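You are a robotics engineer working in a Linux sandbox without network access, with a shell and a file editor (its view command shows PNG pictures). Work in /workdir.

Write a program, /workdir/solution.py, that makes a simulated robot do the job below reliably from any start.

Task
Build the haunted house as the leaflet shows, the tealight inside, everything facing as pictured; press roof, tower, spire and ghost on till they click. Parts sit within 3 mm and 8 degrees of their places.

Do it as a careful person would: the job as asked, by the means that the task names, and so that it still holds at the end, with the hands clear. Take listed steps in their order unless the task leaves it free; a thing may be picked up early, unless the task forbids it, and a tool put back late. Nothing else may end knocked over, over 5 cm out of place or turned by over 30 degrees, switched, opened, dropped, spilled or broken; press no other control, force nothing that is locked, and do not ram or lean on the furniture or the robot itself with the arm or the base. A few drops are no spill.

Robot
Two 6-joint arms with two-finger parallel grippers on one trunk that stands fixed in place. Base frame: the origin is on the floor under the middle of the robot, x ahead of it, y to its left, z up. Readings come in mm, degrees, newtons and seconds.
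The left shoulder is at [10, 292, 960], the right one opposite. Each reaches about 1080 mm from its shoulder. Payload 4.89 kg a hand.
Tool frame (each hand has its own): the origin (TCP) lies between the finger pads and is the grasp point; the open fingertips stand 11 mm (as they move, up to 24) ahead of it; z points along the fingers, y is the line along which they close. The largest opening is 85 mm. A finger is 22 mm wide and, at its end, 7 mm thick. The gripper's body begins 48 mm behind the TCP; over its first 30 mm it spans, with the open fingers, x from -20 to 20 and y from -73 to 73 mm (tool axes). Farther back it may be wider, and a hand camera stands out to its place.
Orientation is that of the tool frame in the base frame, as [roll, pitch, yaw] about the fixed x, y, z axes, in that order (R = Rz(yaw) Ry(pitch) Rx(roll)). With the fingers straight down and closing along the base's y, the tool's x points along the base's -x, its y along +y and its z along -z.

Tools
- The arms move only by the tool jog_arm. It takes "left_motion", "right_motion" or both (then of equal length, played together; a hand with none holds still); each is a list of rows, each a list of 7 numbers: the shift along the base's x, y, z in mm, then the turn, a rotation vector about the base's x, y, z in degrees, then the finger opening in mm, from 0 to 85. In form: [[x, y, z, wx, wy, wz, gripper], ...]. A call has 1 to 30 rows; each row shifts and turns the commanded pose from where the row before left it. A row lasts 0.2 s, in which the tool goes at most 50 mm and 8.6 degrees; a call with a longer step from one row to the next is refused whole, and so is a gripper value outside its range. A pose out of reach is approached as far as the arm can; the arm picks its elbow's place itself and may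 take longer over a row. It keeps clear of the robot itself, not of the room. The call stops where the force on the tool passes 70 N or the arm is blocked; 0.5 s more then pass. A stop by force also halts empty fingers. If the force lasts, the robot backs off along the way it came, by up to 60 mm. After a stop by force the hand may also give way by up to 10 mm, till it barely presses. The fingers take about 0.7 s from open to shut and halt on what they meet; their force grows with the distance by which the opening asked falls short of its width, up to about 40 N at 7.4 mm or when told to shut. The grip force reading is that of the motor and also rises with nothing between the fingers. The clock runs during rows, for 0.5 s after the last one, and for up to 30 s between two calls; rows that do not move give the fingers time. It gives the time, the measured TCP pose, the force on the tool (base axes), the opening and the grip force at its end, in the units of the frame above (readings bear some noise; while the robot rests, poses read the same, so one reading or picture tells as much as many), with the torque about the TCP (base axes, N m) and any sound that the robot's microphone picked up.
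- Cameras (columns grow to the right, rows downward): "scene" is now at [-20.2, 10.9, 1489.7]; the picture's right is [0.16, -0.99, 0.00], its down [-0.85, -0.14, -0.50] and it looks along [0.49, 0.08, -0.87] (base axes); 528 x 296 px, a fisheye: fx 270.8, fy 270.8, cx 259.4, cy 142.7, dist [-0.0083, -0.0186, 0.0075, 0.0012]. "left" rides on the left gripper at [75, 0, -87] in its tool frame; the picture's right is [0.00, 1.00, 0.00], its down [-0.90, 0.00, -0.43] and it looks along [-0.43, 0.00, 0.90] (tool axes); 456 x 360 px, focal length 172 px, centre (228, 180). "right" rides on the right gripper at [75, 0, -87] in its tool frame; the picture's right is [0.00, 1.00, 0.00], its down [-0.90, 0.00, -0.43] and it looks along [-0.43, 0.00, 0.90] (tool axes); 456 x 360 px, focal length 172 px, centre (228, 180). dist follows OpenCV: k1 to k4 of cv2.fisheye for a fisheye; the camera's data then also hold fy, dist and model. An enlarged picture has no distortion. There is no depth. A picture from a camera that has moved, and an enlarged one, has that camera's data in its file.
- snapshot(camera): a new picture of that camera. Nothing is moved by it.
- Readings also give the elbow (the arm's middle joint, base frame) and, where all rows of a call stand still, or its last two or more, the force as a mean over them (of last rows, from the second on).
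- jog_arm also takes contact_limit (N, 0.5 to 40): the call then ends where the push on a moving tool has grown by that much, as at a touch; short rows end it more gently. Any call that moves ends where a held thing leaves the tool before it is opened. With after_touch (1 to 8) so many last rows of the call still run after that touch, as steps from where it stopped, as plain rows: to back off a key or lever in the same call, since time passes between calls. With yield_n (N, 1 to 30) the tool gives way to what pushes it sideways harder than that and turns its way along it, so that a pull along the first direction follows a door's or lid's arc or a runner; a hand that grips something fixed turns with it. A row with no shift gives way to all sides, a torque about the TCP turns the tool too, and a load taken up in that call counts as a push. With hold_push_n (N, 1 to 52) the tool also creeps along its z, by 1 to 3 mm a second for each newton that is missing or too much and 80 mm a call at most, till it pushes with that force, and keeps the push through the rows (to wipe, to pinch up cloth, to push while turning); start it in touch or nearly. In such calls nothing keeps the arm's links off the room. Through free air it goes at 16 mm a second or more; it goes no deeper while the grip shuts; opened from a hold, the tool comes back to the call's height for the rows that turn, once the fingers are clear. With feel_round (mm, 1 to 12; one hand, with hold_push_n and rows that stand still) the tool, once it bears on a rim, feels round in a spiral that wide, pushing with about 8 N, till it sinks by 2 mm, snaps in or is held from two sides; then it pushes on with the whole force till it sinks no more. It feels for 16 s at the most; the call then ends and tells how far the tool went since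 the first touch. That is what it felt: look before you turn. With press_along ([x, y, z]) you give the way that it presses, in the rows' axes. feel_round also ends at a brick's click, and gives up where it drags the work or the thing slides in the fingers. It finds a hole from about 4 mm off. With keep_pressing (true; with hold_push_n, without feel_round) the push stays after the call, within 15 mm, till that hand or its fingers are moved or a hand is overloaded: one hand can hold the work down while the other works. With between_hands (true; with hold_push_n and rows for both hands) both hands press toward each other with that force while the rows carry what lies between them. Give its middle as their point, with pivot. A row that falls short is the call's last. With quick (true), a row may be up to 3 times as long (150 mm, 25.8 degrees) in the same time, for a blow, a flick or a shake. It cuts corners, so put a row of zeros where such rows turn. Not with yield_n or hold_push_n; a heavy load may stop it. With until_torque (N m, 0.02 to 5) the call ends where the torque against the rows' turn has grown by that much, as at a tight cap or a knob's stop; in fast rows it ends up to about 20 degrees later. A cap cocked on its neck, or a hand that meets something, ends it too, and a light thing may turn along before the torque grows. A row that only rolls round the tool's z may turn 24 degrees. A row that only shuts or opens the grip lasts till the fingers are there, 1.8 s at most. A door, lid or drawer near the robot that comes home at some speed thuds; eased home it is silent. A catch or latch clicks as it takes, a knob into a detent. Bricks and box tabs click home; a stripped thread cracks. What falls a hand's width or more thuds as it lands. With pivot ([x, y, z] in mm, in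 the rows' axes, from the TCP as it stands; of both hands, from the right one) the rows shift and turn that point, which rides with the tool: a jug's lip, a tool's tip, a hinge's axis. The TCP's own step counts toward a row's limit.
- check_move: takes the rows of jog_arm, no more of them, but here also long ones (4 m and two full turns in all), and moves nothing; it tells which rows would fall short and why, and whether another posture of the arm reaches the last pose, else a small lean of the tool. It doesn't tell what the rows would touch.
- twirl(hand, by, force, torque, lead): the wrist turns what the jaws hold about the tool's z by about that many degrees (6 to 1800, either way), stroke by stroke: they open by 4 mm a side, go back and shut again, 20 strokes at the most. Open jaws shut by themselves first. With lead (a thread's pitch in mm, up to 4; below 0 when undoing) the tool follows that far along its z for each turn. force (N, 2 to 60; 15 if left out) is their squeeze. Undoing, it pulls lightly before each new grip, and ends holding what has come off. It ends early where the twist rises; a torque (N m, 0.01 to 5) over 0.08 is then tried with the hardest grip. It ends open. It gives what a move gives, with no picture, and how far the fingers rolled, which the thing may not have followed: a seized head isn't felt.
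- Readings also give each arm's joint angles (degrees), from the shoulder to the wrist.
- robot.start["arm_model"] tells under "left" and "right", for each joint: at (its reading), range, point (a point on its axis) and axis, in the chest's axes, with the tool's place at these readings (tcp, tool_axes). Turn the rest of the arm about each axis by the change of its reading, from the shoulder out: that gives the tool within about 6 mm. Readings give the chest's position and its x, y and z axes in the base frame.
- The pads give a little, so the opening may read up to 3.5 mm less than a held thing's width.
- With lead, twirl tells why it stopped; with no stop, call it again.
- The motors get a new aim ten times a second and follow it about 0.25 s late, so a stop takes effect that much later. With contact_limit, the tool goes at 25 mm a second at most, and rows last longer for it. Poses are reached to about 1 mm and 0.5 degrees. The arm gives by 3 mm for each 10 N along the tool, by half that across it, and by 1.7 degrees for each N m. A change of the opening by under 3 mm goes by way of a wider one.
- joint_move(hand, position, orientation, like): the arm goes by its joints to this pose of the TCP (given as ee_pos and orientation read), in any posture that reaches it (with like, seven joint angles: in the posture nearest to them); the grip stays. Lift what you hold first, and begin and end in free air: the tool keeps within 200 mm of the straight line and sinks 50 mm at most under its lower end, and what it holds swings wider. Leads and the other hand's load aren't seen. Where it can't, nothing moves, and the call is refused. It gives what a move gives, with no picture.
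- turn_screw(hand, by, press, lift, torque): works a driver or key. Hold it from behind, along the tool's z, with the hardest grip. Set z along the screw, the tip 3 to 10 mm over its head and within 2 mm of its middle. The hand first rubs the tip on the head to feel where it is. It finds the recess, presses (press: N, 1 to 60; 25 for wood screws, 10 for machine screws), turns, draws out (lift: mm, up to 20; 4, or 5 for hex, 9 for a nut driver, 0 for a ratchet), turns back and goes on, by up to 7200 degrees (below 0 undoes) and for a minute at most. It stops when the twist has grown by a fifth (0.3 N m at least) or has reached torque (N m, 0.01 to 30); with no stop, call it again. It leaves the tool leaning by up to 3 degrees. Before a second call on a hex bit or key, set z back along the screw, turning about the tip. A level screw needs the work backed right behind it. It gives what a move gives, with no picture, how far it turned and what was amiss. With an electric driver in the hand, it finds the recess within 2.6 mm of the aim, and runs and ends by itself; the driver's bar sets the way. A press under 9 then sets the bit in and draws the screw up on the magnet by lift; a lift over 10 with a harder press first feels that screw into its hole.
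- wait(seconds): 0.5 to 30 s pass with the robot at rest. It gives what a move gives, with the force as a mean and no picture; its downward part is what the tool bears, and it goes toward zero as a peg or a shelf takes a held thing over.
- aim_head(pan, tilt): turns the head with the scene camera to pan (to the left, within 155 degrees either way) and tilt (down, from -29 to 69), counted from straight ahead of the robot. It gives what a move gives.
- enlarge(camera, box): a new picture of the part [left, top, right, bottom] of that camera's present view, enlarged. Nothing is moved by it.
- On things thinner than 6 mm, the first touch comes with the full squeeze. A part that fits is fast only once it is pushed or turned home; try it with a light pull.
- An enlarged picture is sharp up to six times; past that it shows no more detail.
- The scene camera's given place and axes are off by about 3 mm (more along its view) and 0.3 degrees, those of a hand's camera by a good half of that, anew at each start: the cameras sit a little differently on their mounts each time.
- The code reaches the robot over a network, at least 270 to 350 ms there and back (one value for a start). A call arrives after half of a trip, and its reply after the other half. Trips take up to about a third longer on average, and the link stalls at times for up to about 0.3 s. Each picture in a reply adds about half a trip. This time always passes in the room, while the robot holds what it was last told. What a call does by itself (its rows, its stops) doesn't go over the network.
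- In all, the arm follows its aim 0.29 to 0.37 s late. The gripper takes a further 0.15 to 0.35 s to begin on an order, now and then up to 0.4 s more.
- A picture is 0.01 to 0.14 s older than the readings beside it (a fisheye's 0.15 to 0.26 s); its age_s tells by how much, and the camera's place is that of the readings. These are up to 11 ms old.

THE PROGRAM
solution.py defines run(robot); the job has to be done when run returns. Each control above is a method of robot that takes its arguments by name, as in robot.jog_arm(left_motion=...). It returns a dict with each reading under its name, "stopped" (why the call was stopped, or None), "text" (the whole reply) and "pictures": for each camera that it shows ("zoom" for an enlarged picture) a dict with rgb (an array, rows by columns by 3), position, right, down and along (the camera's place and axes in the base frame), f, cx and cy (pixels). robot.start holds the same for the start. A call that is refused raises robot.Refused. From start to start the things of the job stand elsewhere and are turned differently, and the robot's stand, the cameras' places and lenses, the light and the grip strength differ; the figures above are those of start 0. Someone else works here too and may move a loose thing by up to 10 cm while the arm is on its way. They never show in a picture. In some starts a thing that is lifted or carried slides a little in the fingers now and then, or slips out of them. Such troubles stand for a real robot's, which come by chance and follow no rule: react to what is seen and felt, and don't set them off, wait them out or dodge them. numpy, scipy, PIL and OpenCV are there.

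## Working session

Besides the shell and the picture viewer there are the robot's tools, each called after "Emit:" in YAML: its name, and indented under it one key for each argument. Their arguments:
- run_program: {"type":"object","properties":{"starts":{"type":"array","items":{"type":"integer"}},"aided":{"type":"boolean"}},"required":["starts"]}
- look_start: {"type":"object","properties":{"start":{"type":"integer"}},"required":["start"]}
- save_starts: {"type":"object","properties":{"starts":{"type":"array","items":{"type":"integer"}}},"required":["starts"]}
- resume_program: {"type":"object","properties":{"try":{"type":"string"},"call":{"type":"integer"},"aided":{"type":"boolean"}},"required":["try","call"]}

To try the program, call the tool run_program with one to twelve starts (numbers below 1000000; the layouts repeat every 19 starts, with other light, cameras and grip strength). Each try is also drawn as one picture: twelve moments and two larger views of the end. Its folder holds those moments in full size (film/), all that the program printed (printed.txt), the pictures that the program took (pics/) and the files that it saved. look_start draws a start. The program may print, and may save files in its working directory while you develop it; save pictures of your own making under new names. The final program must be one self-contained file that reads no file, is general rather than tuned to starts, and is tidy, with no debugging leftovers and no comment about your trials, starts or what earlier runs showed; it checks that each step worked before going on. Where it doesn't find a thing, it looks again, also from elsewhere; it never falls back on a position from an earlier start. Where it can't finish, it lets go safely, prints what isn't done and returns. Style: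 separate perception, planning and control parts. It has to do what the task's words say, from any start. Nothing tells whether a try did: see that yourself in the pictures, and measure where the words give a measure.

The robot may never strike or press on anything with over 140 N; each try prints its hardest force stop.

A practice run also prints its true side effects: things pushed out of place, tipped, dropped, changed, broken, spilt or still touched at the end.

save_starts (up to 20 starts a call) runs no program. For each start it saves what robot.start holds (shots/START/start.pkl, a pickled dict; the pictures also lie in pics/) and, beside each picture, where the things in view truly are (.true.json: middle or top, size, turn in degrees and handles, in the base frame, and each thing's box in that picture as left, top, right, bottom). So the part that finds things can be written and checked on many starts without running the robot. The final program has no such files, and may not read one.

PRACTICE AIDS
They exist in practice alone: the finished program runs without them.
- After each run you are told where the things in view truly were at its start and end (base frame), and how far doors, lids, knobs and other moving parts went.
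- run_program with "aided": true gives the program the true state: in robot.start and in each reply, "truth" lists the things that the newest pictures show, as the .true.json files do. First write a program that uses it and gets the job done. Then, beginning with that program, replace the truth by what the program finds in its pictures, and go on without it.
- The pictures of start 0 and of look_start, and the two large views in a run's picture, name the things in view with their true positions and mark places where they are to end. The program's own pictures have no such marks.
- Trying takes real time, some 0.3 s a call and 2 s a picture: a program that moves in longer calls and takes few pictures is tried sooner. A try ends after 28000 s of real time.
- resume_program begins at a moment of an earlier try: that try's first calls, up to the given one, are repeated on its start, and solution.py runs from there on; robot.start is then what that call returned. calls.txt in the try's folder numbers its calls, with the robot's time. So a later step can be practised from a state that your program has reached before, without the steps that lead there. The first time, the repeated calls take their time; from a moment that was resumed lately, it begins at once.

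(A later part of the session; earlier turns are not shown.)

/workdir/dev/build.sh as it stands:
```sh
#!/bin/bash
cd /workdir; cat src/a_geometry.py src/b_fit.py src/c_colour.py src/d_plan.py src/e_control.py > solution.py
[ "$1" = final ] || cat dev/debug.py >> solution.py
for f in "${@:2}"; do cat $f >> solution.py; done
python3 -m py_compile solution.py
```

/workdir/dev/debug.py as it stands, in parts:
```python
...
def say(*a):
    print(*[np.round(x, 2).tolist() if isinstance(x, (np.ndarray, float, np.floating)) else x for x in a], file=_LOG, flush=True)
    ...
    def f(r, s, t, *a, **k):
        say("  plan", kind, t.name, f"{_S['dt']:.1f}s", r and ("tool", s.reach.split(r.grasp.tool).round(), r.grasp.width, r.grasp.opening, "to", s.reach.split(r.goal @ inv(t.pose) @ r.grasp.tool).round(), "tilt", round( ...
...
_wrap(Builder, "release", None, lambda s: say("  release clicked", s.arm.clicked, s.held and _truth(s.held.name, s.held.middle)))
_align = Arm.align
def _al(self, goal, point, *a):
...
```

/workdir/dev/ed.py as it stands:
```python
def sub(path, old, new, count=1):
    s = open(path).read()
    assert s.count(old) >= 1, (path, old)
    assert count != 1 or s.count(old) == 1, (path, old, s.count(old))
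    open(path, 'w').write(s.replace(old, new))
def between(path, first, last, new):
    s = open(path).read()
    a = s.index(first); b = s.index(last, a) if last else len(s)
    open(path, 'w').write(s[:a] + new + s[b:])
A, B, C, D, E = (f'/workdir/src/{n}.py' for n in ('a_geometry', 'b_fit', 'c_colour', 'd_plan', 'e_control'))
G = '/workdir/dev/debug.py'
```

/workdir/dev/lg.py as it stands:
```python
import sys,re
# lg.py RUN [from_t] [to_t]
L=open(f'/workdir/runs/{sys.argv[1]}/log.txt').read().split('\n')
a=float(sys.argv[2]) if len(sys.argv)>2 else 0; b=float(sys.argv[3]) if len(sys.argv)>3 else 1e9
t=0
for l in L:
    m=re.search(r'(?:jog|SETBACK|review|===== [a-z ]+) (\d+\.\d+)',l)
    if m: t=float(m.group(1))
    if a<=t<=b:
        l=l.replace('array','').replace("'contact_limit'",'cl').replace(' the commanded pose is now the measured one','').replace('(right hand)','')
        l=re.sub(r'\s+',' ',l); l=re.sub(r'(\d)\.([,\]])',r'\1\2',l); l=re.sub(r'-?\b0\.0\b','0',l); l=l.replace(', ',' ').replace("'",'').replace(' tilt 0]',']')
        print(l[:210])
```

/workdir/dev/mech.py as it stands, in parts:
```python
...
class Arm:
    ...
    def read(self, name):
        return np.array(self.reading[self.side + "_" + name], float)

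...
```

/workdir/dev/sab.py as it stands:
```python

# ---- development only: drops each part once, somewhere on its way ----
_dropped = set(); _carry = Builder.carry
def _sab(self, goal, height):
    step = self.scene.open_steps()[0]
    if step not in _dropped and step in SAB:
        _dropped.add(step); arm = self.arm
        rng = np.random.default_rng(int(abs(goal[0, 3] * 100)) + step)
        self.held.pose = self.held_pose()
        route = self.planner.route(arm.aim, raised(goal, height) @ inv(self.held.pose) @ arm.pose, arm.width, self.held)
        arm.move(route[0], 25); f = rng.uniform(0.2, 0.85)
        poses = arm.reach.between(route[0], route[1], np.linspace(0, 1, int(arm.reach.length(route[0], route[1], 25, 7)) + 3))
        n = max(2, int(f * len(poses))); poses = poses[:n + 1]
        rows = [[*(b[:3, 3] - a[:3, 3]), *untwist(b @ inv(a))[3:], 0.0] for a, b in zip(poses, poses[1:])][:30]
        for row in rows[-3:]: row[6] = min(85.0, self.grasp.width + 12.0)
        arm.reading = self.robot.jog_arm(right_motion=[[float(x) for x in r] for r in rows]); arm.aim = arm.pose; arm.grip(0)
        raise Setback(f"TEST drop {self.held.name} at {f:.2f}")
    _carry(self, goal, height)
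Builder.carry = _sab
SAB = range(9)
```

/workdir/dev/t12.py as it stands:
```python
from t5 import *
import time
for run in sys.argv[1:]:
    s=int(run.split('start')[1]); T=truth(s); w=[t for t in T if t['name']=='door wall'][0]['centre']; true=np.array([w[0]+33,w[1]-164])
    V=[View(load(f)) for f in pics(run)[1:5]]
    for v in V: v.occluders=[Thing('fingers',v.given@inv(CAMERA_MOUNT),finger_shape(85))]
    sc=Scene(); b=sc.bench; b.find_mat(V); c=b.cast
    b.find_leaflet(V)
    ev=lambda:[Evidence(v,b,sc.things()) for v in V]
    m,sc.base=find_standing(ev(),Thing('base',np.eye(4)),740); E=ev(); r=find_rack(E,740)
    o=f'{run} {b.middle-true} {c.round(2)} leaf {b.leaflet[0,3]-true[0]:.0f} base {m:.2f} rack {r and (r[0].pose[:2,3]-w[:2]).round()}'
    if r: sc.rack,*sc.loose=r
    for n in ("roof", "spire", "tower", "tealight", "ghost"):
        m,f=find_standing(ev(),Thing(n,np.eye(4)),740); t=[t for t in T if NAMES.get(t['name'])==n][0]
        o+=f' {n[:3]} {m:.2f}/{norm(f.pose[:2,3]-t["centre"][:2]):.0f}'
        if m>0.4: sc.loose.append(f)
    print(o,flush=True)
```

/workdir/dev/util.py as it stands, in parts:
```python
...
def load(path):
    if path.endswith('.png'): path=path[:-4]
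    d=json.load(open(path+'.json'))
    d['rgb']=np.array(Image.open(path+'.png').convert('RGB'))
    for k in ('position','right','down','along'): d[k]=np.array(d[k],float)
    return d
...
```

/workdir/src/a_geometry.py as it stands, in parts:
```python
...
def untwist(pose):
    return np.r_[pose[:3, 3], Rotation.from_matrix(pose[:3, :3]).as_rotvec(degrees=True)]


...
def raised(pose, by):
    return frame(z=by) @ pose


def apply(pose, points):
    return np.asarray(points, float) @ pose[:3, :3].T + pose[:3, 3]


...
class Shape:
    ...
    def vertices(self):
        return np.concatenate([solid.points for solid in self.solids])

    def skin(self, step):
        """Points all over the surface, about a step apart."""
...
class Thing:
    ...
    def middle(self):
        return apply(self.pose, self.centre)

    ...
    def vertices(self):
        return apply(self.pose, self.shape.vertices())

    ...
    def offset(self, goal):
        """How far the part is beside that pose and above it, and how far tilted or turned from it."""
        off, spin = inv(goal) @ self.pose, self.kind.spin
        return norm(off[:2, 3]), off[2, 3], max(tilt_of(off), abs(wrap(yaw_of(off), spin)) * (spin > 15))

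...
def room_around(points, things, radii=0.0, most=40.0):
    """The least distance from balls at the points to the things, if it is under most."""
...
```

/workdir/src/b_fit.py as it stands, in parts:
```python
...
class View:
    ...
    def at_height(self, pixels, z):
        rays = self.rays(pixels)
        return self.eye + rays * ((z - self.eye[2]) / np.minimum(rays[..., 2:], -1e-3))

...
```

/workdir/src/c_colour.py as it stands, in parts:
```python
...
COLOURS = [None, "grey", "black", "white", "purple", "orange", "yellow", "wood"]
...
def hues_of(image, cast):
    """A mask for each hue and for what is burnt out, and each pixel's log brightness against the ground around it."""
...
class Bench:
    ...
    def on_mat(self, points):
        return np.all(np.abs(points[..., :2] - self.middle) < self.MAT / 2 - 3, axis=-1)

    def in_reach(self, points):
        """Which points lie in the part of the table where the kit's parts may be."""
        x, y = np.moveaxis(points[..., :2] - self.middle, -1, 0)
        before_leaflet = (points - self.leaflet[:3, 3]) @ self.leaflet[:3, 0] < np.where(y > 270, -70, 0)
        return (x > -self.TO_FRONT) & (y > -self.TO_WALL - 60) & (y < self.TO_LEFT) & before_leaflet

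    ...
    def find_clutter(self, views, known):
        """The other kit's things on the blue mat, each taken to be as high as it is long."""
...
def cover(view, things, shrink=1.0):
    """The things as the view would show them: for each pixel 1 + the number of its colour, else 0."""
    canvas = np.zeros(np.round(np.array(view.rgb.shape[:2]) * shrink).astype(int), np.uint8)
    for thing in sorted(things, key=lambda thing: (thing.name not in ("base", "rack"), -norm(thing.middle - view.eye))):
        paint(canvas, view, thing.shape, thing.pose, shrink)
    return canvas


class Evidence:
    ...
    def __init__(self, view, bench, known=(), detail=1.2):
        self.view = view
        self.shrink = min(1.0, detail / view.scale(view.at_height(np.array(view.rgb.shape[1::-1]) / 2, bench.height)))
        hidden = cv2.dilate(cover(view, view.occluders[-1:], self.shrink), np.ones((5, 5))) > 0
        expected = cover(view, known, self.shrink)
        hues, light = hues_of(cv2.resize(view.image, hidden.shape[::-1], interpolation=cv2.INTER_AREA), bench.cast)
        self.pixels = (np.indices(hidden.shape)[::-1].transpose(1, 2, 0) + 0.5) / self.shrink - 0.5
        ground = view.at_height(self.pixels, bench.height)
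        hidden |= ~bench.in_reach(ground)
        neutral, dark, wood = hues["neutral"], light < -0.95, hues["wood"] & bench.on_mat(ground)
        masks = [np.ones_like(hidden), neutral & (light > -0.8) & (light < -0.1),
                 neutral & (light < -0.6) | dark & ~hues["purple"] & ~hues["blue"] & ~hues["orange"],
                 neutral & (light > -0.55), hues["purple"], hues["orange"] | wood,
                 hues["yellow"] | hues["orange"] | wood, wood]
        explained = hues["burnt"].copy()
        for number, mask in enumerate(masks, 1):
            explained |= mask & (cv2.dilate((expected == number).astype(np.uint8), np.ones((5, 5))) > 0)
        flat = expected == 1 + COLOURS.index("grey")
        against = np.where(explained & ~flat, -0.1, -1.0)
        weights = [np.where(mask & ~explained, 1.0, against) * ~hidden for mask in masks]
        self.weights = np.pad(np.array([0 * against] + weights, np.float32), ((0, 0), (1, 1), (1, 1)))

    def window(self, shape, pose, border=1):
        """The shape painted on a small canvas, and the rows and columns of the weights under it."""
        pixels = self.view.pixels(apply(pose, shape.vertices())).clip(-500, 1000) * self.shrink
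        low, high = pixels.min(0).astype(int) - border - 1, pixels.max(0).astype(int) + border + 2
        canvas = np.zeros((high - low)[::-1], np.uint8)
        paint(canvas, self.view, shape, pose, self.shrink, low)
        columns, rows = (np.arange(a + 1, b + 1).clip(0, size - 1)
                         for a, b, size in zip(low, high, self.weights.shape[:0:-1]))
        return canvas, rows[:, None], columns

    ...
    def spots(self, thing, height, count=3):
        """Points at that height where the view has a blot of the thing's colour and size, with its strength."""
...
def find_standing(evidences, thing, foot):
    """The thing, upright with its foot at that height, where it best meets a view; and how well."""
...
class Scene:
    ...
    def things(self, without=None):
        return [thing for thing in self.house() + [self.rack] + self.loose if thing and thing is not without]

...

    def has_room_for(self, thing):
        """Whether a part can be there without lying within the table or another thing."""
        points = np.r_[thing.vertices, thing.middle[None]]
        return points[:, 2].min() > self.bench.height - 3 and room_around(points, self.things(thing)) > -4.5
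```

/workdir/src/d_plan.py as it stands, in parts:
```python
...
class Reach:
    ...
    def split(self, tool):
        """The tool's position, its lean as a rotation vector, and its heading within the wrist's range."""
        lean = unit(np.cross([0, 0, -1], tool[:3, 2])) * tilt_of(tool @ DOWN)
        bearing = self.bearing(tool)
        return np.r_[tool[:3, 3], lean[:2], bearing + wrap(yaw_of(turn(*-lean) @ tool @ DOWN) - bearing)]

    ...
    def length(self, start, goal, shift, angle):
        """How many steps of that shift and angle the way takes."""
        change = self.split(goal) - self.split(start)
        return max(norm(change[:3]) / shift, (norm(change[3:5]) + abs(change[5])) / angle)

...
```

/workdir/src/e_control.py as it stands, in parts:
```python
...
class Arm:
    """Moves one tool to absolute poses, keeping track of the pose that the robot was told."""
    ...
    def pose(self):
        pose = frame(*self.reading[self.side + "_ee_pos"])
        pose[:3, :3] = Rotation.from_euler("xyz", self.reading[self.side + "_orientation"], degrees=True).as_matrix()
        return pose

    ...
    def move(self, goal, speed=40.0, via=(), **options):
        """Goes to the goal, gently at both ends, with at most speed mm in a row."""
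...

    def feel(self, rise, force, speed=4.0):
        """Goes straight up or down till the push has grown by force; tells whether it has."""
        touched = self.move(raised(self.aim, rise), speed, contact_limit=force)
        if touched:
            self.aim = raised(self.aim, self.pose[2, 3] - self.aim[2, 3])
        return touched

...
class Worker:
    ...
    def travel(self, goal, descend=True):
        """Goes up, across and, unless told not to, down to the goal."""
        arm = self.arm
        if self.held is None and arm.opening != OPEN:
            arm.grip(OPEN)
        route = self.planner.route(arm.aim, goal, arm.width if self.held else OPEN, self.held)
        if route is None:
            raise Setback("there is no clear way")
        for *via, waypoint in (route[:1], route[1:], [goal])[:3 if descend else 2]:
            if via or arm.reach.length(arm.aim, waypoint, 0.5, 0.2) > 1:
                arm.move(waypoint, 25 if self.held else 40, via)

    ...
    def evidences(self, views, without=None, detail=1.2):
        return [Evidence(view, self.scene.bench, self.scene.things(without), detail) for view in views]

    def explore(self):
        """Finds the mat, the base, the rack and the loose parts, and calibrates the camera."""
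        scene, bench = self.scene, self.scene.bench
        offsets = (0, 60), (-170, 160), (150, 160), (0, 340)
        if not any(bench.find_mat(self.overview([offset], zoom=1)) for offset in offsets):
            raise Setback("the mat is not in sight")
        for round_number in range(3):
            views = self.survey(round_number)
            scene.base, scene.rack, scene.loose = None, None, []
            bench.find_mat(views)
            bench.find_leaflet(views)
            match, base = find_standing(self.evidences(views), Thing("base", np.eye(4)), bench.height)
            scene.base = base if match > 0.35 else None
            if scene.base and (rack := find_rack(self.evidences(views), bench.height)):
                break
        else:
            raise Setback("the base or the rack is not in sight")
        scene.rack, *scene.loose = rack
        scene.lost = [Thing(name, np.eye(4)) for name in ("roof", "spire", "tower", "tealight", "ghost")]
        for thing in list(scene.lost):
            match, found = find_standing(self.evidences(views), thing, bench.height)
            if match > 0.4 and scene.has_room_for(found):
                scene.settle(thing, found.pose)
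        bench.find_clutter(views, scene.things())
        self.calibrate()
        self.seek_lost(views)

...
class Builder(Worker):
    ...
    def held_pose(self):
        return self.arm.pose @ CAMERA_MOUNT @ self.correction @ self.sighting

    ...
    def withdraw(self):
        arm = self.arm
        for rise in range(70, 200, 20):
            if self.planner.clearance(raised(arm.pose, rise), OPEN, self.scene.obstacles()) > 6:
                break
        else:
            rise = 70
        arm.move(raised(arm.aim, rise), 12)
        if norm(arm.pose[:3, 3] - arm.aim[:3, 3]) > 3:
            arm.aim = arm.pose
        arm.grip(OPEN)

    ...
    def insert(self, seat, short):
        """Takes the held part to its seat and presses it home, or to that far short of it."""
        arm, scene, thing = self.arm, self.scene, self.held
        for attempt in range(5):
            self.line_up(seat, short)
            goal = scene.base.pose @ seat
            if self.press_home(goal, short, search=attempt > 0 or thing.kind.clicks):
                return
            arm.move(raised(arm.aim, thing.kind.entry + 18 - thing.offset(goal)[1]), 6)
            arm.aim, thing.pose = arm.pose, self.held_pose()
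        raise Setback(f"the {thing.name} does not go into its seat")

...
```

Emit:
run_program:
  starts: [20,28,32]
  aided: true

```text
start 20: the program ran to its end; ended at 3462 s after 1101 calls; force stops 0; side effects: none; picture: runs/024_start20/film.png
truly, at the start (base frame, mm): house base middle [688.0, -236.0, 780.0], turned -102.0 degrees; door wall middle [689.0, -88.0, 778.0], turned -90.0 degrees; window wall middle [734.0, -88.0, 778.0], turned -90.0 degrees; window wall middle [779.0, -88.0, 778.0], turned -90.0 degrees; window wall middle [824.0, -88.0, 778.0], turned -90.0 degrees; battery tealight middle [589.0, -365.0, 757.0], turned 7.0 degrees; house roof middle [599.0, -485.0, 768.0], turned 34.0 degrees; house tower middle [807.0, -374.0, 762.0], turned 96.0 degrees; tower spire middle [542.0, -288.0, 770.0], turned -62.0 degrees; yard ghost middle [815.0, -163.0, 761.0], turned -174.0 degrees; grinning pumpkin middle [636.0, 72.0, 755.0], turned -76.0 degrees; top hat middle [631.0, 157.0, 753.0], turned -90.0 degrees; toy candle middle [738.0, 102.0, 770.0], turned -90.0 degrees; raven middle [610.0, 234.0, 757.0], turned -102.0 degrees; picket fence middle [781.0, 64.0, 766.0], turned -90.0 degrees; picket fence middle [781.0, 140.0, 766.0], turned -90.0 degrees
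truly, at the end (base frame, mm): house base middle [685.0, -234.0, 780.0], turned -102.0 degrees; door wall middle [668.0, -206.0, 785.0], turned -102.0 degrees; window wall middle [707.0, -180.0, 785.0], turned 168.0 degrees; window wall middle [693.0, -245.0, 785.0], turned 168.0 degrees; battery tealight middle [700.0, -212.0, 767.0], turned -17.0 degrees; house roof middle [700.0, -213.0, 842.0], turned 78.0 degrees; house tower middle [700.0, -213.0, 885.0], turned 78.0 degrees; tower spire middle [700.0, -213.0, 931.0], turned -89.0 degrees; yard ghost middle [645.0, -279.0, 771.0], turned -101.0 degrees; raven middle [610.0, 234.0, 757.0], turned -102.0 degrees; top hat middle [631.0, 157.0, 753.0], turned -90.0 degrees
setback: the tealight is not where it was
setback: no tealight is in sight
setback: no tealight is in sight
setback: no tealight is in sight
setback: something is in the way of the tealight
setback: the tealight is not where it was
the haunted house is built
CHECK ok

start 28: the program ran to its end; ended at 734 s after 326 calls; force stops 0; side effects: none; picture: runs/024_start28/film.png
truly, at the start (base frame, mm): house base middle [702.0, -298.0, 780.0], turned -107.0 degrees; door wall middle [689.0, -138.0, 778.0], turned -90.0 degrees; window wall middle [734.0, -138.0, 778.0], turned -90.0 degrees; window wall middle [779.0, -138.0, 778.0], turned -90.0 degrees; window wall middle [824.0, -138.0, 778.0], turned -90.0 degrees; battery tealight middle [636.0, -525.0, 757.0], turned 75.0 degrees; house roof middle [846.0, -540.0, 768.0], turned -158.0 degrees; house tower middle [567.0, -230.0, 762.0], turned -156.0 degrees; tower spire middle [641.0, -446.0, 770.0], turned -75.0 degrees; yard ghost middle [863.0,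 -360.0, 761.0], turned 100.0 degrees; top hat middle [631.0, 107.0, 753.0], turned -90.0 degrees; grinning pumpkin middle [636.0, 22.0, 755.0], turned -76.0 degrees; raven middle [610.0, 184.0, 757.0], turned -102.0 degrees; toy candle middle [738.0, 52.0, 770.0], turned -90.0 degrees; picket fence middle [781.0, 90.0, 766.0], turned -90.0 degrees; picket fence middle [781.0, 14.0, 766.0], turned -90.0 degrees
truly, at the end (base frame, mm): house base middle [701.0, -298.0, 780.0], turned -107.0 degrees; door wall middle [686.0, -269.0, 785.0], turned -107.0 degrees; window wall middle [728.0, -247.0, 785.0], turned 163.0 degrees; window wall middle [709.0, -310.0, 785.0], turned 162.0 degrees; battery tealight middle [719.0, -278.0, 767.0], turned 148.0 degrees; house roof middle [718.0, -278.0, 842.0], turned -107.0 degrees; house tower middle [718.0, -278.0, 885.0], turned 163.0 degrees; tower spire middle [718.0, -278.0, 931.0], turned -92.0 degrees; yard ghost middle [657.0, -339.0, 771.0], turned -108.0 degrees; raven middle [610.0, 184.0, 757.0], turned -102.0 degrees; grinning pumpkin middle [636.0, 22.0, 755.0], turned -76.0 degrees
the haunted house is built
CHECK ok

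start 32: the program ran to its end; ended at 839 s after 349 calls; force stops 0; side effects: none; picture: runs/024_start32/film.png
truly, at the start (base frame, mm): house base middle [853.0, -283.0, 780.0], turned -5.0 degrees; door wall middle [739.0, -88.0, 778.0], turned -90.0 degrees; window wall middle [784.0, -88.0, 778.0], turned -90.0 degrees; window wall middle [829.0, -88.0, 778.0], turned -90.0 degrees; window wall middle [874.0, -88.0, 778.0], turned -90.0 degrees; battery tealight middle [614.0, -244.0, 757.0], turned 126.0 degrees; house roof middle [794.0, -460.0, 768.0], turned 179.0 degrees; house tower middle [881.0, -406.0, 762.0], turned -5.0 degrees; tower spire middle [705.0, -211.0, 770.0], turned -124.0 degrees; yard ghost middle [786.0, -173.0, 761.0], turned 76.0 degrees; grinning pumpkin middle [686.0, 72.0, 755.0], turned -76.0 degrees; top hat middle [681.0, 157.0, 753.0], turned -90.0 degrees; raven middle [660.0, 234.0, 757.0], turned -102.0 degrees; toy candle middle [788.0, 102.0, 770.0], turned -90.0 degrees; picket fence middle [831.0, 64.0, 766.0], turned -90.0 degrees; picket fence middle [831.0, 140.0, 766.0], turned -90.0 degrees
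truly, at the end (base frame, mm): house base middle [852.0, -284.0, 780.0], turned -5.0 degrees; window wall middle [796.0, -269.0, 785.0], turned -95.0 degrees; window wall middle [832.0, -239.0, 785.0], turned 175.0 degrees; window wall middle [862.0, -275.0, 785.0], turned -95.0 degrees; battery tealight middle [829.0, -272.0, 767.0], turned 121.0 degrees; house roof middle [829.0, -272.0, 842.0], turned 175.0 degrees; house tower middle [829.0, -272.0, 885.0], turned -5.0 degrees; tower spire middle [829.0, -272.0, 931.0], turned -130.0 degrees; yard ghost middle [901.0, -320.0, 771.0], turned -5.0 degrees; raven middle [660.0, 234.0, 757.0], turned -102.0 degrees
the haunted house is built
CHECK ok
```

```bash
cd /workdir; python3 dev/lg.py 024_start20 | grep -v "^ *jog\|plan\|route\|aligned\|standing base" | grep "SETBACK\|=====\|examined\|standing\|mat \|anywhere\|held tea\|fit take" | cut -c1-130 | awk '/examined/{e++; if(e>4 && /False/) next} /standing|anywhere/{if(e>2 && e<40) next} {print}' | head -64
```

```text
 mat [720.0 -256.0] True 1 [-0.19 0.08]
 mat [724.0 -260.0] True 4 [-0.17 0.07]
 standing window wall 0.29 [868.2 -89.2 743.0 yaw 89.9] 4.9s
 standing roof 0.86 [600.8 -486.2 740.0 yaw 33.1] 1.4s
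 standing spire 0.74 [542.2 -288.1 740.0 yaw 0] 0.6s
 standing tower 0.66 [805.8 -376.6 740.0 yaw 3.1] 0.3s
 standing tealight 0.54 [743.3 61.8 740.0 yaw 0] 0.4s
 standing ghost 0.8 [800.7 101.1 740.0 yaw 111.7] 0.7s
calibrated [1.7 0.98 -1.34 0.12 0.07 -0.03] mat [724.0 -260.0] 739.73 leaflet [924.0 -260.0 740.0 yaw 0] clutter 2
===== tealight 80.2
!!! SETBACK 114.1 the tealight is not where it was
 standing tealight 0.09 [853.3 66.1 739.7 yaw 0] 0.2s
 anywhere True [856.8 63.6 739.7 yaw 0] share 0.38 ov008
 anywhere False [845.8 64.5 785.7 yaw -21.8 tilt 131.0] share 0.37 ov009
 examined tealight [741.07 60.37 754.73] False
 standing tealight 0.01 [870.0 130.6 739.7 yaw 0] 0.2s
 anywhere True [867.4 129.4 739.7 yaw 0] share 0.29 ov014
 anywhere False [986.6 49.7 641.2 yaw -14.2 tilt 73.7] share 0 ov015
 examined tealight [737.87 120.21 754.73] False
 standing tealight 0.45 [721.1 -341.0 739.7 yaw 0] 0.2s
 anywhere True [722.0 -340.6 739.7 yaw 0] share 0.2 ov020
 anywhere False [723.8 -191.5 872.9 yaw -12.9 tilt 76.7] share 0.17 ov021
 examined tealight [735.1 -192.63 754.73] False
 examined ghost [741.06 59.15 754.73] False
 examined ghost [743.92 -172.26 754.73] [814.9 -163.5 739.7 yaw 31.6]
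===== tealight 566.2
!!! SETBACK 566.2 no tealight is in sight
 examined ghost [736.43 -193.61 754.73] [656.6 -169.4 862.6 yaw 124.0 tilt 149.8]
===== tealight 1027.4
!!! SETBACK 1027.4 no tealight is in sight
 examined ghost [650.43 -266.34 754.73] [743.4 -267.4 777.3 yaw 172.3 tilt 99.9]
 standing ghost 0.54 [628.9 -285.6 739.7 yaw -68.3] 0.3s
 anywhere True [626.8 -281.0 739.7 yaw -80.8] share 0.19 ov247
 anywhere False [625.6 -233.8 756.7 yaw 117.7 tilt 19.0] share 0.09 ov248
 standing ghost 0.65 [660.2 -135.3 739.7 yaw 99.3] 0.3s
 anywhere True [660.4 -132.4 739.7 yaw 99.4] share 0.2 ov253
 anywhere False [674.9 -121.4 766.2 yaw -47.1 tilt 87.2] share 0.1 ov254
 standing ghost 0.5 [731.1 -140.5 739.7 yaw -6.2] 0.4s
 anywhere True [730.7 -140.8 739.7 yaw -14.7] share 0.29 ov259
 anywhere False [724.9 -158.9 723.0 yaw -12.0 tilt 32.0] share 0.37 ov260
 standing tealight 0.05 [858.1 59.7 739.7 yaw 0] 0.1s
 anywhere True [858.7 59.7 739.7 yaw 0] share 0.41 ov265
 anywhere False [813.2 111.8 864.9 yaw 114.7 tilt 86.6] share 0.48 ov266
 standing tealight 0.28 [739.1 64.6 739.7 yaw 0] 0.2s
 anywhere True [737.2 62.4 739.7 yaw 0] share 0.15 ov271
 anywhere False [751.2 57.0 759.9 yaw 133.4 tilt 37.2] share 0.33 ov272
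 standing tealight 0 [870.3 140.6 739.7 yaw 0] 0.1s
 anywhere True [867.3 139.1 739.7 yaw 0] share 0.31 ov277
 standing ghost 0.37 [677.1 -331.2 739.7 yaw 24.8] 0.3s
 anywhere True [677.3 -330.8 739.7 yaw 14.3] share 0.15 ov282
 anywhere False [689.4 -257.6 845.8 yaw 177.4 tilt 92.6] share 0.43 ov283
 standing ghost -0.1 [691.7 -241.6 739.7 yaw 7.8] 0.1s
 anywhere True [687.8 -243.0 739.7 yaw -2.5] share 0.32 ov288
 anywhere False [684.2 -238.8 610.4 yaw 14.0 tilt 11.1] share 0 ov289
 standing ghost 0.76 [704.3 -58.3 739.7 yaw -20.2] 0.2s
 anywhere True [704.7 -58.8 739.7 yaw -10.1] share 0.38 ov294
 anywhere False [708.1 -53.2 798.0 yaw -54.5 tilt 70.0] share 0.28 ov295
===== tealight 1597.0
!!! SETBACK 1597.0 no tealight is in sight
 standing tealight 0.03 [858.9 62.3 739.7 yaw 0] 0.1s
 anywhere True [858.9 59.6 739.7 yaw 0] share 0.46 ov300
 anywhere False [816.0 107.0 854.7 yaw 120.1 tilt 87.5] share 0.49 ov301
 standing tealight 0.19 [773.9 -256.1 739.7 yaw 0] 0.2s
 anywhere True [769.9 -253.2 739.7 yaw 0] share 0.14 ov306
```

```bash
cd /workdir/dev && cat > /tmp/e.py <<'E'
import sys; sys.path.insert(0,'/workdir/dev')
from ed import *
between(C,'        hidden = cv2.dilate(cover(view, view.occluders[-1:]','    def window(self','''        hidden = cv2.dilate(cover(view, view.occluders[-1:] + bench.clutter, self.shrink), np.ones((5, 5))) > 0
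        expected = cover(view, known, self.shrink)
        hues, light = hues_of(cv2.resize(view.image, hidden.shape[::-1], interpolation=cv2.INTER_AREA), bench.cast)
        self.pixels = (np.indices(hidden.shape)[::-1].transpose(1, 2, 0) + 0.5) / self.shrink - 0.5
        ground = view.at_height(self.pixels, bench.height)
        hidden |= ~bench.in_reach(ground)
        neutral, burnt, wood = hues["neutral"], hues["burnt"], hues["wood"] & bench.on_mat(ground)
        plate = expected == 1 + COLOURS.index("grey")
        palest_grey = max(-0.1, np.median(light[plate]) + 0.25) if plate.any() else -0.1
        in_glare = ~burnt & (cv2.blur(burnt.astype(np.float32), (19, 19)) > 0.55)       # all that a white part leaves
        masks = [np.ones_like(hidden), neutral & (light > -0.8) & (light < palest_grey),
                 neutral & (light < -0.6) | (light < -0.95) & ~hues["purple"] & ~hues["blue"] & ~hues["orange"],
                 neutral & (light > -0.55) | in_glare & (expected == 0), hues["purple"], hues["orange"] | wood,
                 hues["yellow"] | hues["orange"] | wood, wood]
        explained = burnt.copy()
        for number, mask in enumerate(masks, 1):
            explained |= mask & (cv2.dilate((expected == number).astype(np.uint8), np.ones((5, 5))) > 0)
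        against = np.where(explained & ~plate, -0.1, -1.0)
        weights = [np.where(mask & ~explained, 1.0, against) * ~hidden for mask in masks]
        self.weights = np.pad(np.array([0 * against] + weights, np.float32), ((0, 0), (1, 1), (1, 1)))

''')
between(C,'    def has_room_for(self',None,'''    def allows(self, thing):
        """Whether a part can be there: resting on something, and not within the table or another thing."""
        others, above = self.things(thing), thing.vertices[:, 2].min() - self.bench.height
        resting = min(above, room_around(apply(thing.pose, thing.shape.skin(6.0)), others)) < 6
        return resting and above > -3 and room_around(np.r_[thing.vertices, thing.middle[None]], others) > -4.5
''')
sub(E,"has_room_for","allows",0)
sub(E,'''        for thing in list(scene.lost):
            match, found = find_standing(self.evidences(views), thing, bench.height)''','''        bench.find_clutter(views, scene.things())
        for thing in list(scene.lost):
            match, found = find_standing(self.evidences(views), thing, bench.height)''')
sub(E,"            scene.base, scene.rack, scene.loose = None, None, []\n","            scene.base, scene.rack, scene.loose, bench.clutter = None, None, [], []\n")
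E
python3 /tmp/e.py; python3 - <<'E'
s=open('t12.py').read()
s=s.replace("    if r: sc.rack,*sc.loose=r\n","    if r: sc.rack,*sc.loose=r\n    b.find_clutter(V,sc.things())\n")
s=s.replace("        if m>0.4: sc.loose.append(f)\n","        if m>0.4 and sc.allows(f): sc.loose.append(f)\n        else: o+=' spots '+str(sorted((-round(float(a),2),int(norm(p[:2]-t['centre'][:2]))) for e in ev() for a,p in e.spots(f,755))[:5])\n")
open('t12.py','w').write(s)
E
export OMP_NUM_THREADS=1 OPENBLAS_NUM_THREADS=1; (python3 t12.py 024_start{20,28} 022_start18 > /tmp/a & python3 t12.py 024_start32 022_start15 021_start11 > /tmp/b; wait); cat /tmp/a /tmp/b; cd ..; python3 dev/lg.py 024_start20 | grep -B12 -A3 "SETBACK.*in the way" | cut -c1-170;  python3 dev/lg.py 024_start20 | grep -B4 "examined tealight.*tilt\|examined tealight.*yaw" | cut -c1-170
```

```text
024_start20 [ 3. -8.] [-0.15  0.06] leaf 203 base 0.90 rack [1. 1.] roo 0.86/2 spi 0.74/0 tow 0.66/3 tea 0.48/2 gho 0.50/2
024_start28 [-1. -2.] [0.01 0.  ] leaf 248 base 0.84 rack [ 0. -0.] roo 0.86/1 spi 0.73/0 tow 0.70/1 tea 0.75/1 gho 0.83/3
022_start18 [ 0. -4.] [ 0.02 -0.01] leaf 217 base 0.86 rack [-0. -1.] roo 0.86/2 spi 0.77/1 tow 0.62/1 tea 0.84/0 gho 0.69/0
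024_start32 [ 0. -4.] [-0.02  0.02] leaf 241 base 0.80 rack [ 0. -0.] roo 0.92/1 spi 0.77/0 tow 0.63/1 tea 0.87/0 gho 0.74/1
022_start15 [-4. -4.] [0.03 0.01] leaf 193 base 0.92 rack [ 0. -1.] roo 0.91/4 spi 0.85/3 tow 0.70/3 tea 0.71/3 gho 0.80/3
021_start11 [ 0. -4.] [-0.05  0.01] leaf 229 base 0.85 rack [-2.  1.] roo 0.84/1 spi 0.76/1 tow 0.82/1 tea 0.91/1 gho 0.49/3
===== tealight 2079.1
 plan seat tealight 0.9s (tool ([ 589 -365 769 0 0 0]) 37.5 54.5 to ([ 703 -215 779 -0 -0 -12]) tilt 0 z 750)
 rest tealight [588.9 -365.4 739.7 yaw 0] share 0.59 moved [-0.24 -0.36 0] 0 ov390 [([589.0 -365.0 757.0] 7.0 0)]
 plan seat tealight 0.9s (tool ([ 589 -365 769 0 0 0]) 37.5 54.5 to ([ 703 -215 779 -0 -0 -12]) tilt 0 z 750)
 jog 2097.8 {cl: 5} [571.6 -359.4 772.1 yaw -0.6 tilt 0.1] [0.9 0.1 -1.0] 54.6 []
 rest tealight [588.8 -365.4 739.7 yaw 0] share 0.56 moved [-0.08 0 0] 0 ov391 [([589.0 -365.0 757.0] 7.0 0)]
 aligned [0.39 -0.5 -0.55] [0.1 -0.1 0.1]
 fit take_hold [589.0 -364.9 739.7 yaw 0] share 0.67 change [0.18 0.54 0 0 0 0] ov392
 route 0.2s [[606.0 -372.0 873.0] [702.0 -214.0 873.0]]
 held tealight share 0.71 slid [-0.04 0.12 -0.07 0.02 -0.05 0] ov393 [684.56 -207.51 862.52] [([685.0 -208.0 863.0] -5.0 0)]
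 rest base [687.8 -236.1 739.7 yaw -102.4] share 0.88 moved [-0.01 -0.04 0] -0.11 ov394 [([688.0 -236.0 780.0] -102.0 0)]
 jog 2123.8 {cl: 5} [684.9 -207.7 843.0 yaw -13.0 tilt 0.2] [-0.2 -0.2 1.4] 37.2 TOUCH []
!!! SETBACK 2123.8 something is in the way of the tealight
 held tealight share 0.73 slid [-0.01 -0.01 -0.05 0.05 -0.04 0] ov395 [685.41 -207.75 830.26] [([686.0 -208.0 831.0] -6.0 0)]
 plan mat tealight 0.1s (tool ([ 685 -208 843 -0 0 -13]) 37.5 54.5 to ([ 829 -260 769 -0 0 -13]) tilt 0 z 740)
 route 0.1s [[702.0 -215.0 869.0] [829.0 -260.0 869.0]]
 lying tealight 0 [648.4 -280.0 875.5 yaw -175.4 tilt 127.6] [647.27 -293.41 865.12] 6.0s [ov308 ov309 ov310] [([589.0 -365.0 757.0] 7.0 0)]
 rest tealight [589.1 -365.0 739.7 yaw 0] share 0.83 moved [-0.18 0.51 0] 0 ov311 [([589.0 -365.0 757.0] 7.0 0)]
 anywhere True [589.1 -365.1 739.7 yaw 0] share 0.79 ov312
 anywhere False [648.4 -280.0 875.5 yaw -175.4 tilt 127.6] share 0 ov313
 examined tealight [590.66 -361.98 754.73] [589.1 -365.1 739.7 yaw 0]
--
 lying tealight 0.2 [587.3 -357.0 760.7 yaw -150.7 tilt 133.2] [589.74 -369.05 749.13] 3.4s [ov384 ov385 ov386] [([589.0 -365.0 757.0] 7.0 0)]
 rest tealight [589.2 -365.1 739.7 yaw 0] share 0.77 moved [-0.11 0.83 0] 0 ov387 [([589.0 -365.0 757.0] 7.0 0)]
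 anywhere True [589.2 -365.1 739.7 yaw 0] share 0.71 ov388
 anywhere False [588.0 -358.5 762.2 yaw -148.5 tilt 140.6] share 0.36 ov389
 examined tealight [590.33 -359.04 754.73] [589.2 -365.1 739.7 yaw 0]
--
 lying tealight 0.05 [813.5 -150.6 761.4 yaw 142.7 tilt 95.3] [803.34 -164.07 759.81] 4.7s [ov486 ov487 ov488] [([813.0 -253.0 757.0] -6.0 0)]
 rest tealight [812.1 -253.3 739.7 yaw 0] share 0 moved [0 0 0] 0 ov489 [([813.0 -253.0 757.0] -6.0 0)]
 anywhere True [812.5 -252.7 739.7 yaw 0] share 0.81 ov490
 anywhere False [812.8 -149.7 762.5 yaw 145.0 tilt 98.9] share 0.18 ov491
 examined tealight [819.3 -162.05 754.73] [812.5 -252.7 739.7 yaw 0]
--
 lying tealight -0.03 [1000.5 -232.5 635.7 yaw 61.2 tilt 94.8] [990.59 -218.87 634.26] 5.5s [ov511 ov512 ov513] [([872.0 -332.0 757.0] -5.0 0)]
 rest tealight [872.2 -332.2 739.7 yaw 0] share 0.76 moved [-0.2 0.27 0] 0 ov514 [([872.0 -332.0 757.0] -5.0 0)]
 anywhere True [872.1 -332.3 739.7 yaw 0] share 0.65 ov515
 anywhere False [1000.8 -232.6 635.4 yaw 55.9 tilt 93.6] share 0.02 ov516
 examined tealight [873.08 -326.46 754.73] [872.1 -332.3 739.7 yaw 0]
```

```bash
cd /workdir && python3 dev/lg.py 024_start20 0 2100 | grep jog | cut -c1-250 | head -8; python3 - <<'E'
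import json,glob,numpy as np
P=[(f[-14:-10],json.load(open(f))) for f in sorted(glob.glob('runs/024_start20/pics/*_zoom.json'),key=lambda f:int(f.split('/')[-1].split('_')[0]))]
o=[]
for n,p in P:
    x,y,z=p['position']
    if z>1150 and abs(p['right'][0])<0.05: o.append((n.strip('/'),round(x,1),round(y,1),round(z,1)))
a=np.array([q[1:] for q in o[1:]]); 
grid=np.array([(724+dx+sx,-260+dy+sy) for dx,dy in [(-100, 130), (-100, -120), (115, -120), (115, 130)] for sx,sy in [(0, 0), (25, 40), (-25, -30), (25, -30), (-25, 40)]])
print(' '.join(f"{q[0]}:{(p[:2]-grid[np.argmin(np.linalg.norm(grid-p[:2],axis=1))]).round().astype(int)}{p[2]-1170:.0f}" for q,p in list(zip(o[1:],a))[::3]))
E
```

```text
 jog 2097.8 {cl: 5} [571.6 -359.4 772.1 yaw -0.6 tilt 0.1] [0.9 0.1 -1.0] 54.6 []
006:[-5  3]-1 014:[-59 -45]-16 043:[-62   0]-15 157:[-3  4]-3 184:[-3  4]-4 190:[82 -5]-19 291:[-70   5]-19 324:[-9  2]-2 424:[-10   5]-2 430:[76 -4]-18 479:[ 66 -34]-19 577:[-15   6]-1 642:[0 0]-0 648:[-30 -79]-16 742:[74 25]-16 779:[-6 -5]-1 844:[-6 -3]-1 850:[-35 -82]-15
```

```bash
cd /workdir/dev && cat > /tmp/e.py <<'E'
import sys; sys.path.insert(0,'/workdir/dev')
from ed import *
sub(E,'''    def feel(self, rise''','''    def glide(self, goal, speed, via=()):
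        """A move that ends in free air, where any error that the relative steps have added up to can be taken out."""
        self.move(goal, speed, via)
        if self.reach.length(self.aim, self.pose, 2.0, 1.2) > 1:
            self.aim = self.pose

    def feel(self, rise''')
sub(E,"                arm.move(waypoint, 25 if self.held else 40, via)","                arm.glide(waypoint, 25 if self.held else 40, via)")
sub(E,'''        arm.move(raised(arm.aim, rise), 12)
        if norm(arm.pose[:3, 3] - arm.aim[:3, 3]) > 3:
            arm.aim = arm.pose
''','''        arm.glide(raised(arm.aim, rise), 12)
''')
sub(E,'''            arm.move(raised(arm.aim, thing.kind.entry + 18 - thing.offset(goal)[1]), 6)
            arm.aim, thing.pose = arm.pose, self.held_pose()
''','''            arm.glide(raised(arm.aim, thing.kind.entry + 18 - thing.offset(goal)[1]), 6)
            thing.pose = self.held_pose()
''')
sub(G,'_align = Arm.align','''_glide = Arm.glide
def _gl(self, goal, *a):
    _glide(self, goal, *a)
    if self.aim is not goal: say("    resync", self.reading["t"], self.aim[:3, 3] - goal[:3, 3], untwist(self.aim @ inv(goal))[3:])
Arm.glide = _gl
_align = Arm.align''')
E
python3 /tmp/e.py; ./build.sh dev dev/sab.py
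```

```text
(no output)
```

Emit:
run_program:
  starts: [0,3,14]
  aided: true

```text
start 0: the program ran to its end; ended at 7427 s after 2208 calls; force stops 0; side effects: hh ghost on the floor; picture: runs/025_start0/film.png
truly, at the start (base frame, mm): house base middle [837.0, -216.0, 780.0], turned -1.0 degrees; door wall middle [689.0, -88.0, 778.0], turned -90.0 degrees; window wall middle [734.0, -88.0, 778.0], turned -90.0 degrees; window wall middle [779.0, -88.0, 778.0], turned -90.0 degrees; window wall middle [824.0, -88.0, 778.0], turned -90.0 degrees; battery tealight middle [588.0, -78.0, 757.0], turned 43.0 degrees; house roof middle [654.0, -205.0, 768.0], turned 57.0 degrees; house tower middle [677.0, -343.0, 762.0], turned -53.0 degrees; tower spire middle [611.0, -398.0, 770.0], turned 178.0 degrees; yard ghost middle [547.0, -154.0, 761.0], turned -19.0 degrees; grinning pumpkin middle [636.0, 72.0, 755.0], turned -76.0 degrees; toy candle middle [738.0, 102.0, 770.0], turned -90.0 degrees; top hat middle [631.0, 157.0, 753.0], turned -90.0 degrees; picket fence middle [781.0, 64.0, 766.0], turned -90.0 degrees; picket fence middle [781.0, 140.0, 766.0], turned -90.0 degrees; grave cross middle [836.0, 64.0, 779.0], turned -90.0 degrees
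truly, at the end (base frame, mm): house base middle [840.0, -212.0, 780.0], turned -1.0 degrees; door wall middle [815.0, -235.0, 785.0], turned 179.0 degrees; window wall middle [783.0, -201.0, 785.0], turned 89.0 degrees; window wall middle [817.0, -169.0, 785.0], turned 179.0 degrees; window wall middle [849.0, -202.0, 785.0], turned -91.0 degrees; battery tealight middle [816.0, -202.0, 767.0], turned -120.0 degrees; house roof middle [816.0, -202.0, 842.0], turned 89.0 degrees; house tower middle [816.0, -202.0, 885.0], turned -1.0 degrees; tower spire middle [816.0, -202.0, 931.0], turned 56.0 degrees; yard ghost middle [288.0, -62.0, 11.0], turned 165.0 degrees; raven middle [610.0, 234.0, 757.0], turned -102.0 degrees; top hat middle [631.0, 157.0, 753.0], turned -90.0 degrees
setback: TEST drop tealight at 0.32
setback: TEST drop window wall at 0.49
setback: stopped in row 1 (right hand): the held thing left the tool; the commanded pose is now the measured one
setback: TEST drop window wall at 0.64
setback: TEST drop window wall at 0.32
setback: the window wall cannot be gripped where it lies
setback: TEST drop door wall at 0.77
setback: TEST drop roof at 0.53
setback: TEST drop tower at 0.69
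setback: TEST drop spire at 0.50
setback: TEST drop ghost at 0.43
setback: no ghost is in sight
setback: no ghost is in sight
setback: no ghost is in sight
setback: no ghost is in sight
setback: no ghost is in sight
setback: no ghost is in sight
setback: no ghost is in sight
setback: no ghost is in sight
setback: no ghost is in sight
setback: no ghost is in sight
setback: no ghost is in sight
setback: no ghost is in sight
setback: no ghost is in sight
not fitted: ghost
CHECK [('ghost', ([-603.0, 181.0, -760.0], 166, 96))]

start 3: the program ran to its end; ended at 1466 s after 500 calls; force stops 0; side effects: none; picture: runs/025_start3/film.png
truly, at the start (base frame, mm): house base middle [561.0, -253.0, 780.0], turned 61.0 degrees; door wall middle [539.0, -88.0, 778.0], turned -90.0 degrees; window wall middle [584.0, -88.0, 778.0], turned -90.0 degrees; window wall middle [629.0, -88.0, 778.0], turned -90.0 degrees; window wall middle [674.0, -88.0, 778.0], turned -90.0 degrees; battery tealight middle [536.0, 3.0, 757.0], turned 10.0 degrees; house roof middle [684.0, -426.0, 768.0], turned 83.0 degrees; house tower middle [464.0, -42.0, 762.0], turned 96.0 degrees; tower spire middle [541.0, -430.0, 770.0], turned 133.0 degrees; yard ghost middle [729.0, -148.0, 761.0], turned -53.0 degrees; picket fence middle [631.0, 64.0, 766.0], turned -90.0 degrees; grave cross middle [686.0, 64.0, 779.0], turned -90.0 degrees; toy candle middle [588.0, 102.0, 770.0], turned -90.0 degrees; grinning pumpkin middle [486.0, 72.0, 755.0], turned -76.0 degrees; picket fence middle [631.0, 140.0, 766.0], turned -90.0 degrees; gravestone middle [686.0, 140.0, 776.0], turned -90.0 degrees
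truly, at the end (base frame, mm): house base middle [560.0, -255.0, 780.0], turned 61.0 degrees; door wall middle [539.0, -88.0, 778.0], turned -90.0 degrees; window wall middle [407.0, -135.0, 742.0], turned 55.0 degrees; window wall middle [511.0, -255.0, 785.0], turned 61.0 degrees; window wall middle [556.0, -243.0, 785.0], turned -29.0 degrees; battery tealight middle [541.0, -271.0, 767.0], turned 167.0 degrees; house roof middle [684.0, -426.0, 768.0], turned 83.0 degrees; house tower middle [464.0, -42.0, 762.0], turned 96.0 degrees; tower spire middle [541.0, -430.0, 770.0], turned 133.0 degrees; yard ghost middle [729.0, -148.0, 761.0], turned -53.0 degrees; raven middle [460.0, 234.0, 757.0], turned -102.0 degrees; graveyard plinth middle [601.0, 307.0, 771.0], turned -90.0 degrees; arm bone middle [665.0, 455.0, 768.0], turned 180.0 degrees; arm bone middle [665.0, 493.0, 768.0], turned 180.0 degrees; leg bone middle [664.0, 531.0, 767.0], turned -180.0 degrees; top hat middle [481.0, 157.0, 753.0], turned -90.0 degrees
setback: TEST drop tealight at 0.69
setback: TEST drop window wall at 0.64
setback: TEST drop window wall at 0.55
setback: TEST drop window wall at 0.46
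setback: the window wall is not where it was
setback: a pose was out of reach
setback: a pose was out of reach
setback: a pose was out of reach
setback: a pose was out of reach
setback: a pose was out of reach
setback: a pose was out of reach
setback: a pose was out of reach
setback: a pose was out of reach
setback: a pose was out of reach
setback: a pose was out of reach
setback: a pose was out of reach
not fitted: window wall, door wall, roof, tower, spire, ghost
CHECK [('window wall', ([-13.0, 45.0, 0.0], -90, 0)), ('door wall', ([-29.0, 199.0, -7.0], 29, 0)), ('roof', ([144.0, -155.0, -74.0], 22, 0)), ('tower', ([-76.0, 229.0, -123.0], 35, 0)), ('spire', ([1.0, -159.0, -161.0], 0, 0)), ('ghost', ([118.0, 76.0, -10.0], -114, 0))]

start 14: the program ran to its end; ended at 2820 s after 694 calls; force stops 0; side effects: none; picture: runs/025_start14/film.png
truly, at the start (base frame, mm): house base middle [671.0, -274.0, 780.0], turned 143.0 degrees; door wall middle [639.0, -88.0, 778.0], turned -90.0 degrees; window wall middle [684.0, -88.0, 778.0], turned -90.0 degrees; window wall middle [729.0, -88.0, 778.0], turned -90.0 degrees; window wall middle [774.0, -88.0, 778.0], turned -90.0 degrees; battery tealight middle [487.0, -166.0, 757.0], turned 73.0 degrees; house roof middle [795.0, -462.0, 768.0], turned 68.0 degrees; house tower middle [590.0, -425.0, 762.0], turned 18.0 degrees; tower spire middle [515.0, -457.0, 770.0], turned 94.0 degrees; yard ghost middle [527.0, -321.0, 761.0], turned -106.0 degrees; grinning pumpkin middle [586.0, 72.0, 755.0], turned -76.0 degrees; toy candle middle [688.0, 102.0, 770.0], turned -90.0 degrees; picket fence middle [731.0, 64.0, 766.0], turned -90.0 degrees; top hat middle [581.0, 157.0, 753.0], turned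 -90.0 degrees; grave cross middle [786.0, 64.0, 779.0], turned -90.0 degrees; picket fence middle [731.0, 140.0, 766.0], turned -90.0 degrees
truly, at the end (base frame, mm): house base middle [672.0, -275.0, 780.0], turned 143.0 degrees; door wall middle [705.0, -271.0, 785.0], turned 143.0 degrees; window wall middle [712.0, -317.0, 785.0], turned 53.0 degrees; window wall middle [665.0, -324.0, 785.0], turned 143.0 degrees; window wall middle [659.0, -277.0, 785.0], turned -127.0 degrees; battery tealight middle [686.0, -297.0, 767.0], turned 8.0 degrees; house roof middle [717.0, -471.0, 769.0], turned 13.0 degrees; house tower middle [590.0, -425.0, 762.0], turned 18.0 degrees; tower spire middle [515.0, -457.0, 770.0], turned 94.0 degrees; yard ghost middle [527.0, -321.0, 761.0], turned -106.0 degrees; raven middle [560.0, 234.0, 757.0], turned -102.0 degrees; graveyard plinth middle [701.0, 307.0, 771.0], turned -90.0 degrees; top hat middle [581.0, 157.0, 753.0], turned -90.0 degrees; grinning pumpkin middle [586.0, 72.0, 755.0], turned -76.0 degrees
setback: TEST drop tealight at 0.22
setback: TEST drop window wall at 0.81
setback: TEST drop window wall at 0.36
setback: TEST drop window wall at 0.27
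setback: stopped in row 10 (right hand): the held thing left the tool; the commanded pose is now the measured one
setback: stopped in row 10 (right hand): the held thing left the tool; the commanded pose is now the measured one
setback: TEST drop door wall at 0.61
setback: TEST drop roof at 0.60
setback: the roof cannot be gripped where it lies
setback: the roof cannot be gripped where it lies
setback: the roof cannot be gripped where it lies
setback: the roof cannot be gripped where it lies
setback: the roof cannot be gripped where it lies
setback: the roof cannot be gripped where it lies
setback: the roof cannot be gripped where it lies
setback: the roof cannot be gripped where it lies
setback: the roof cannot be gripped where it lies
setback: the roof cannot be gripped where it lies
setback: the roof cannot be gripped where it lies
setback: the roof cannot be gripped where it lies
setback: the roof cannot be gripped where it lies
not fitted: roof, tower, spire, ghost
CHECK [('roof', ([32.0, -174.0, -73.0], -40, 121)), ('tower', ([-95.0, -128.0, -123.0], -35, 0)), ('spire', ([-170.0, -160.0, -161.0], 0, 0)), ('ghost', ([-122.0, -101.0, -10.0], 111, 0))]
```

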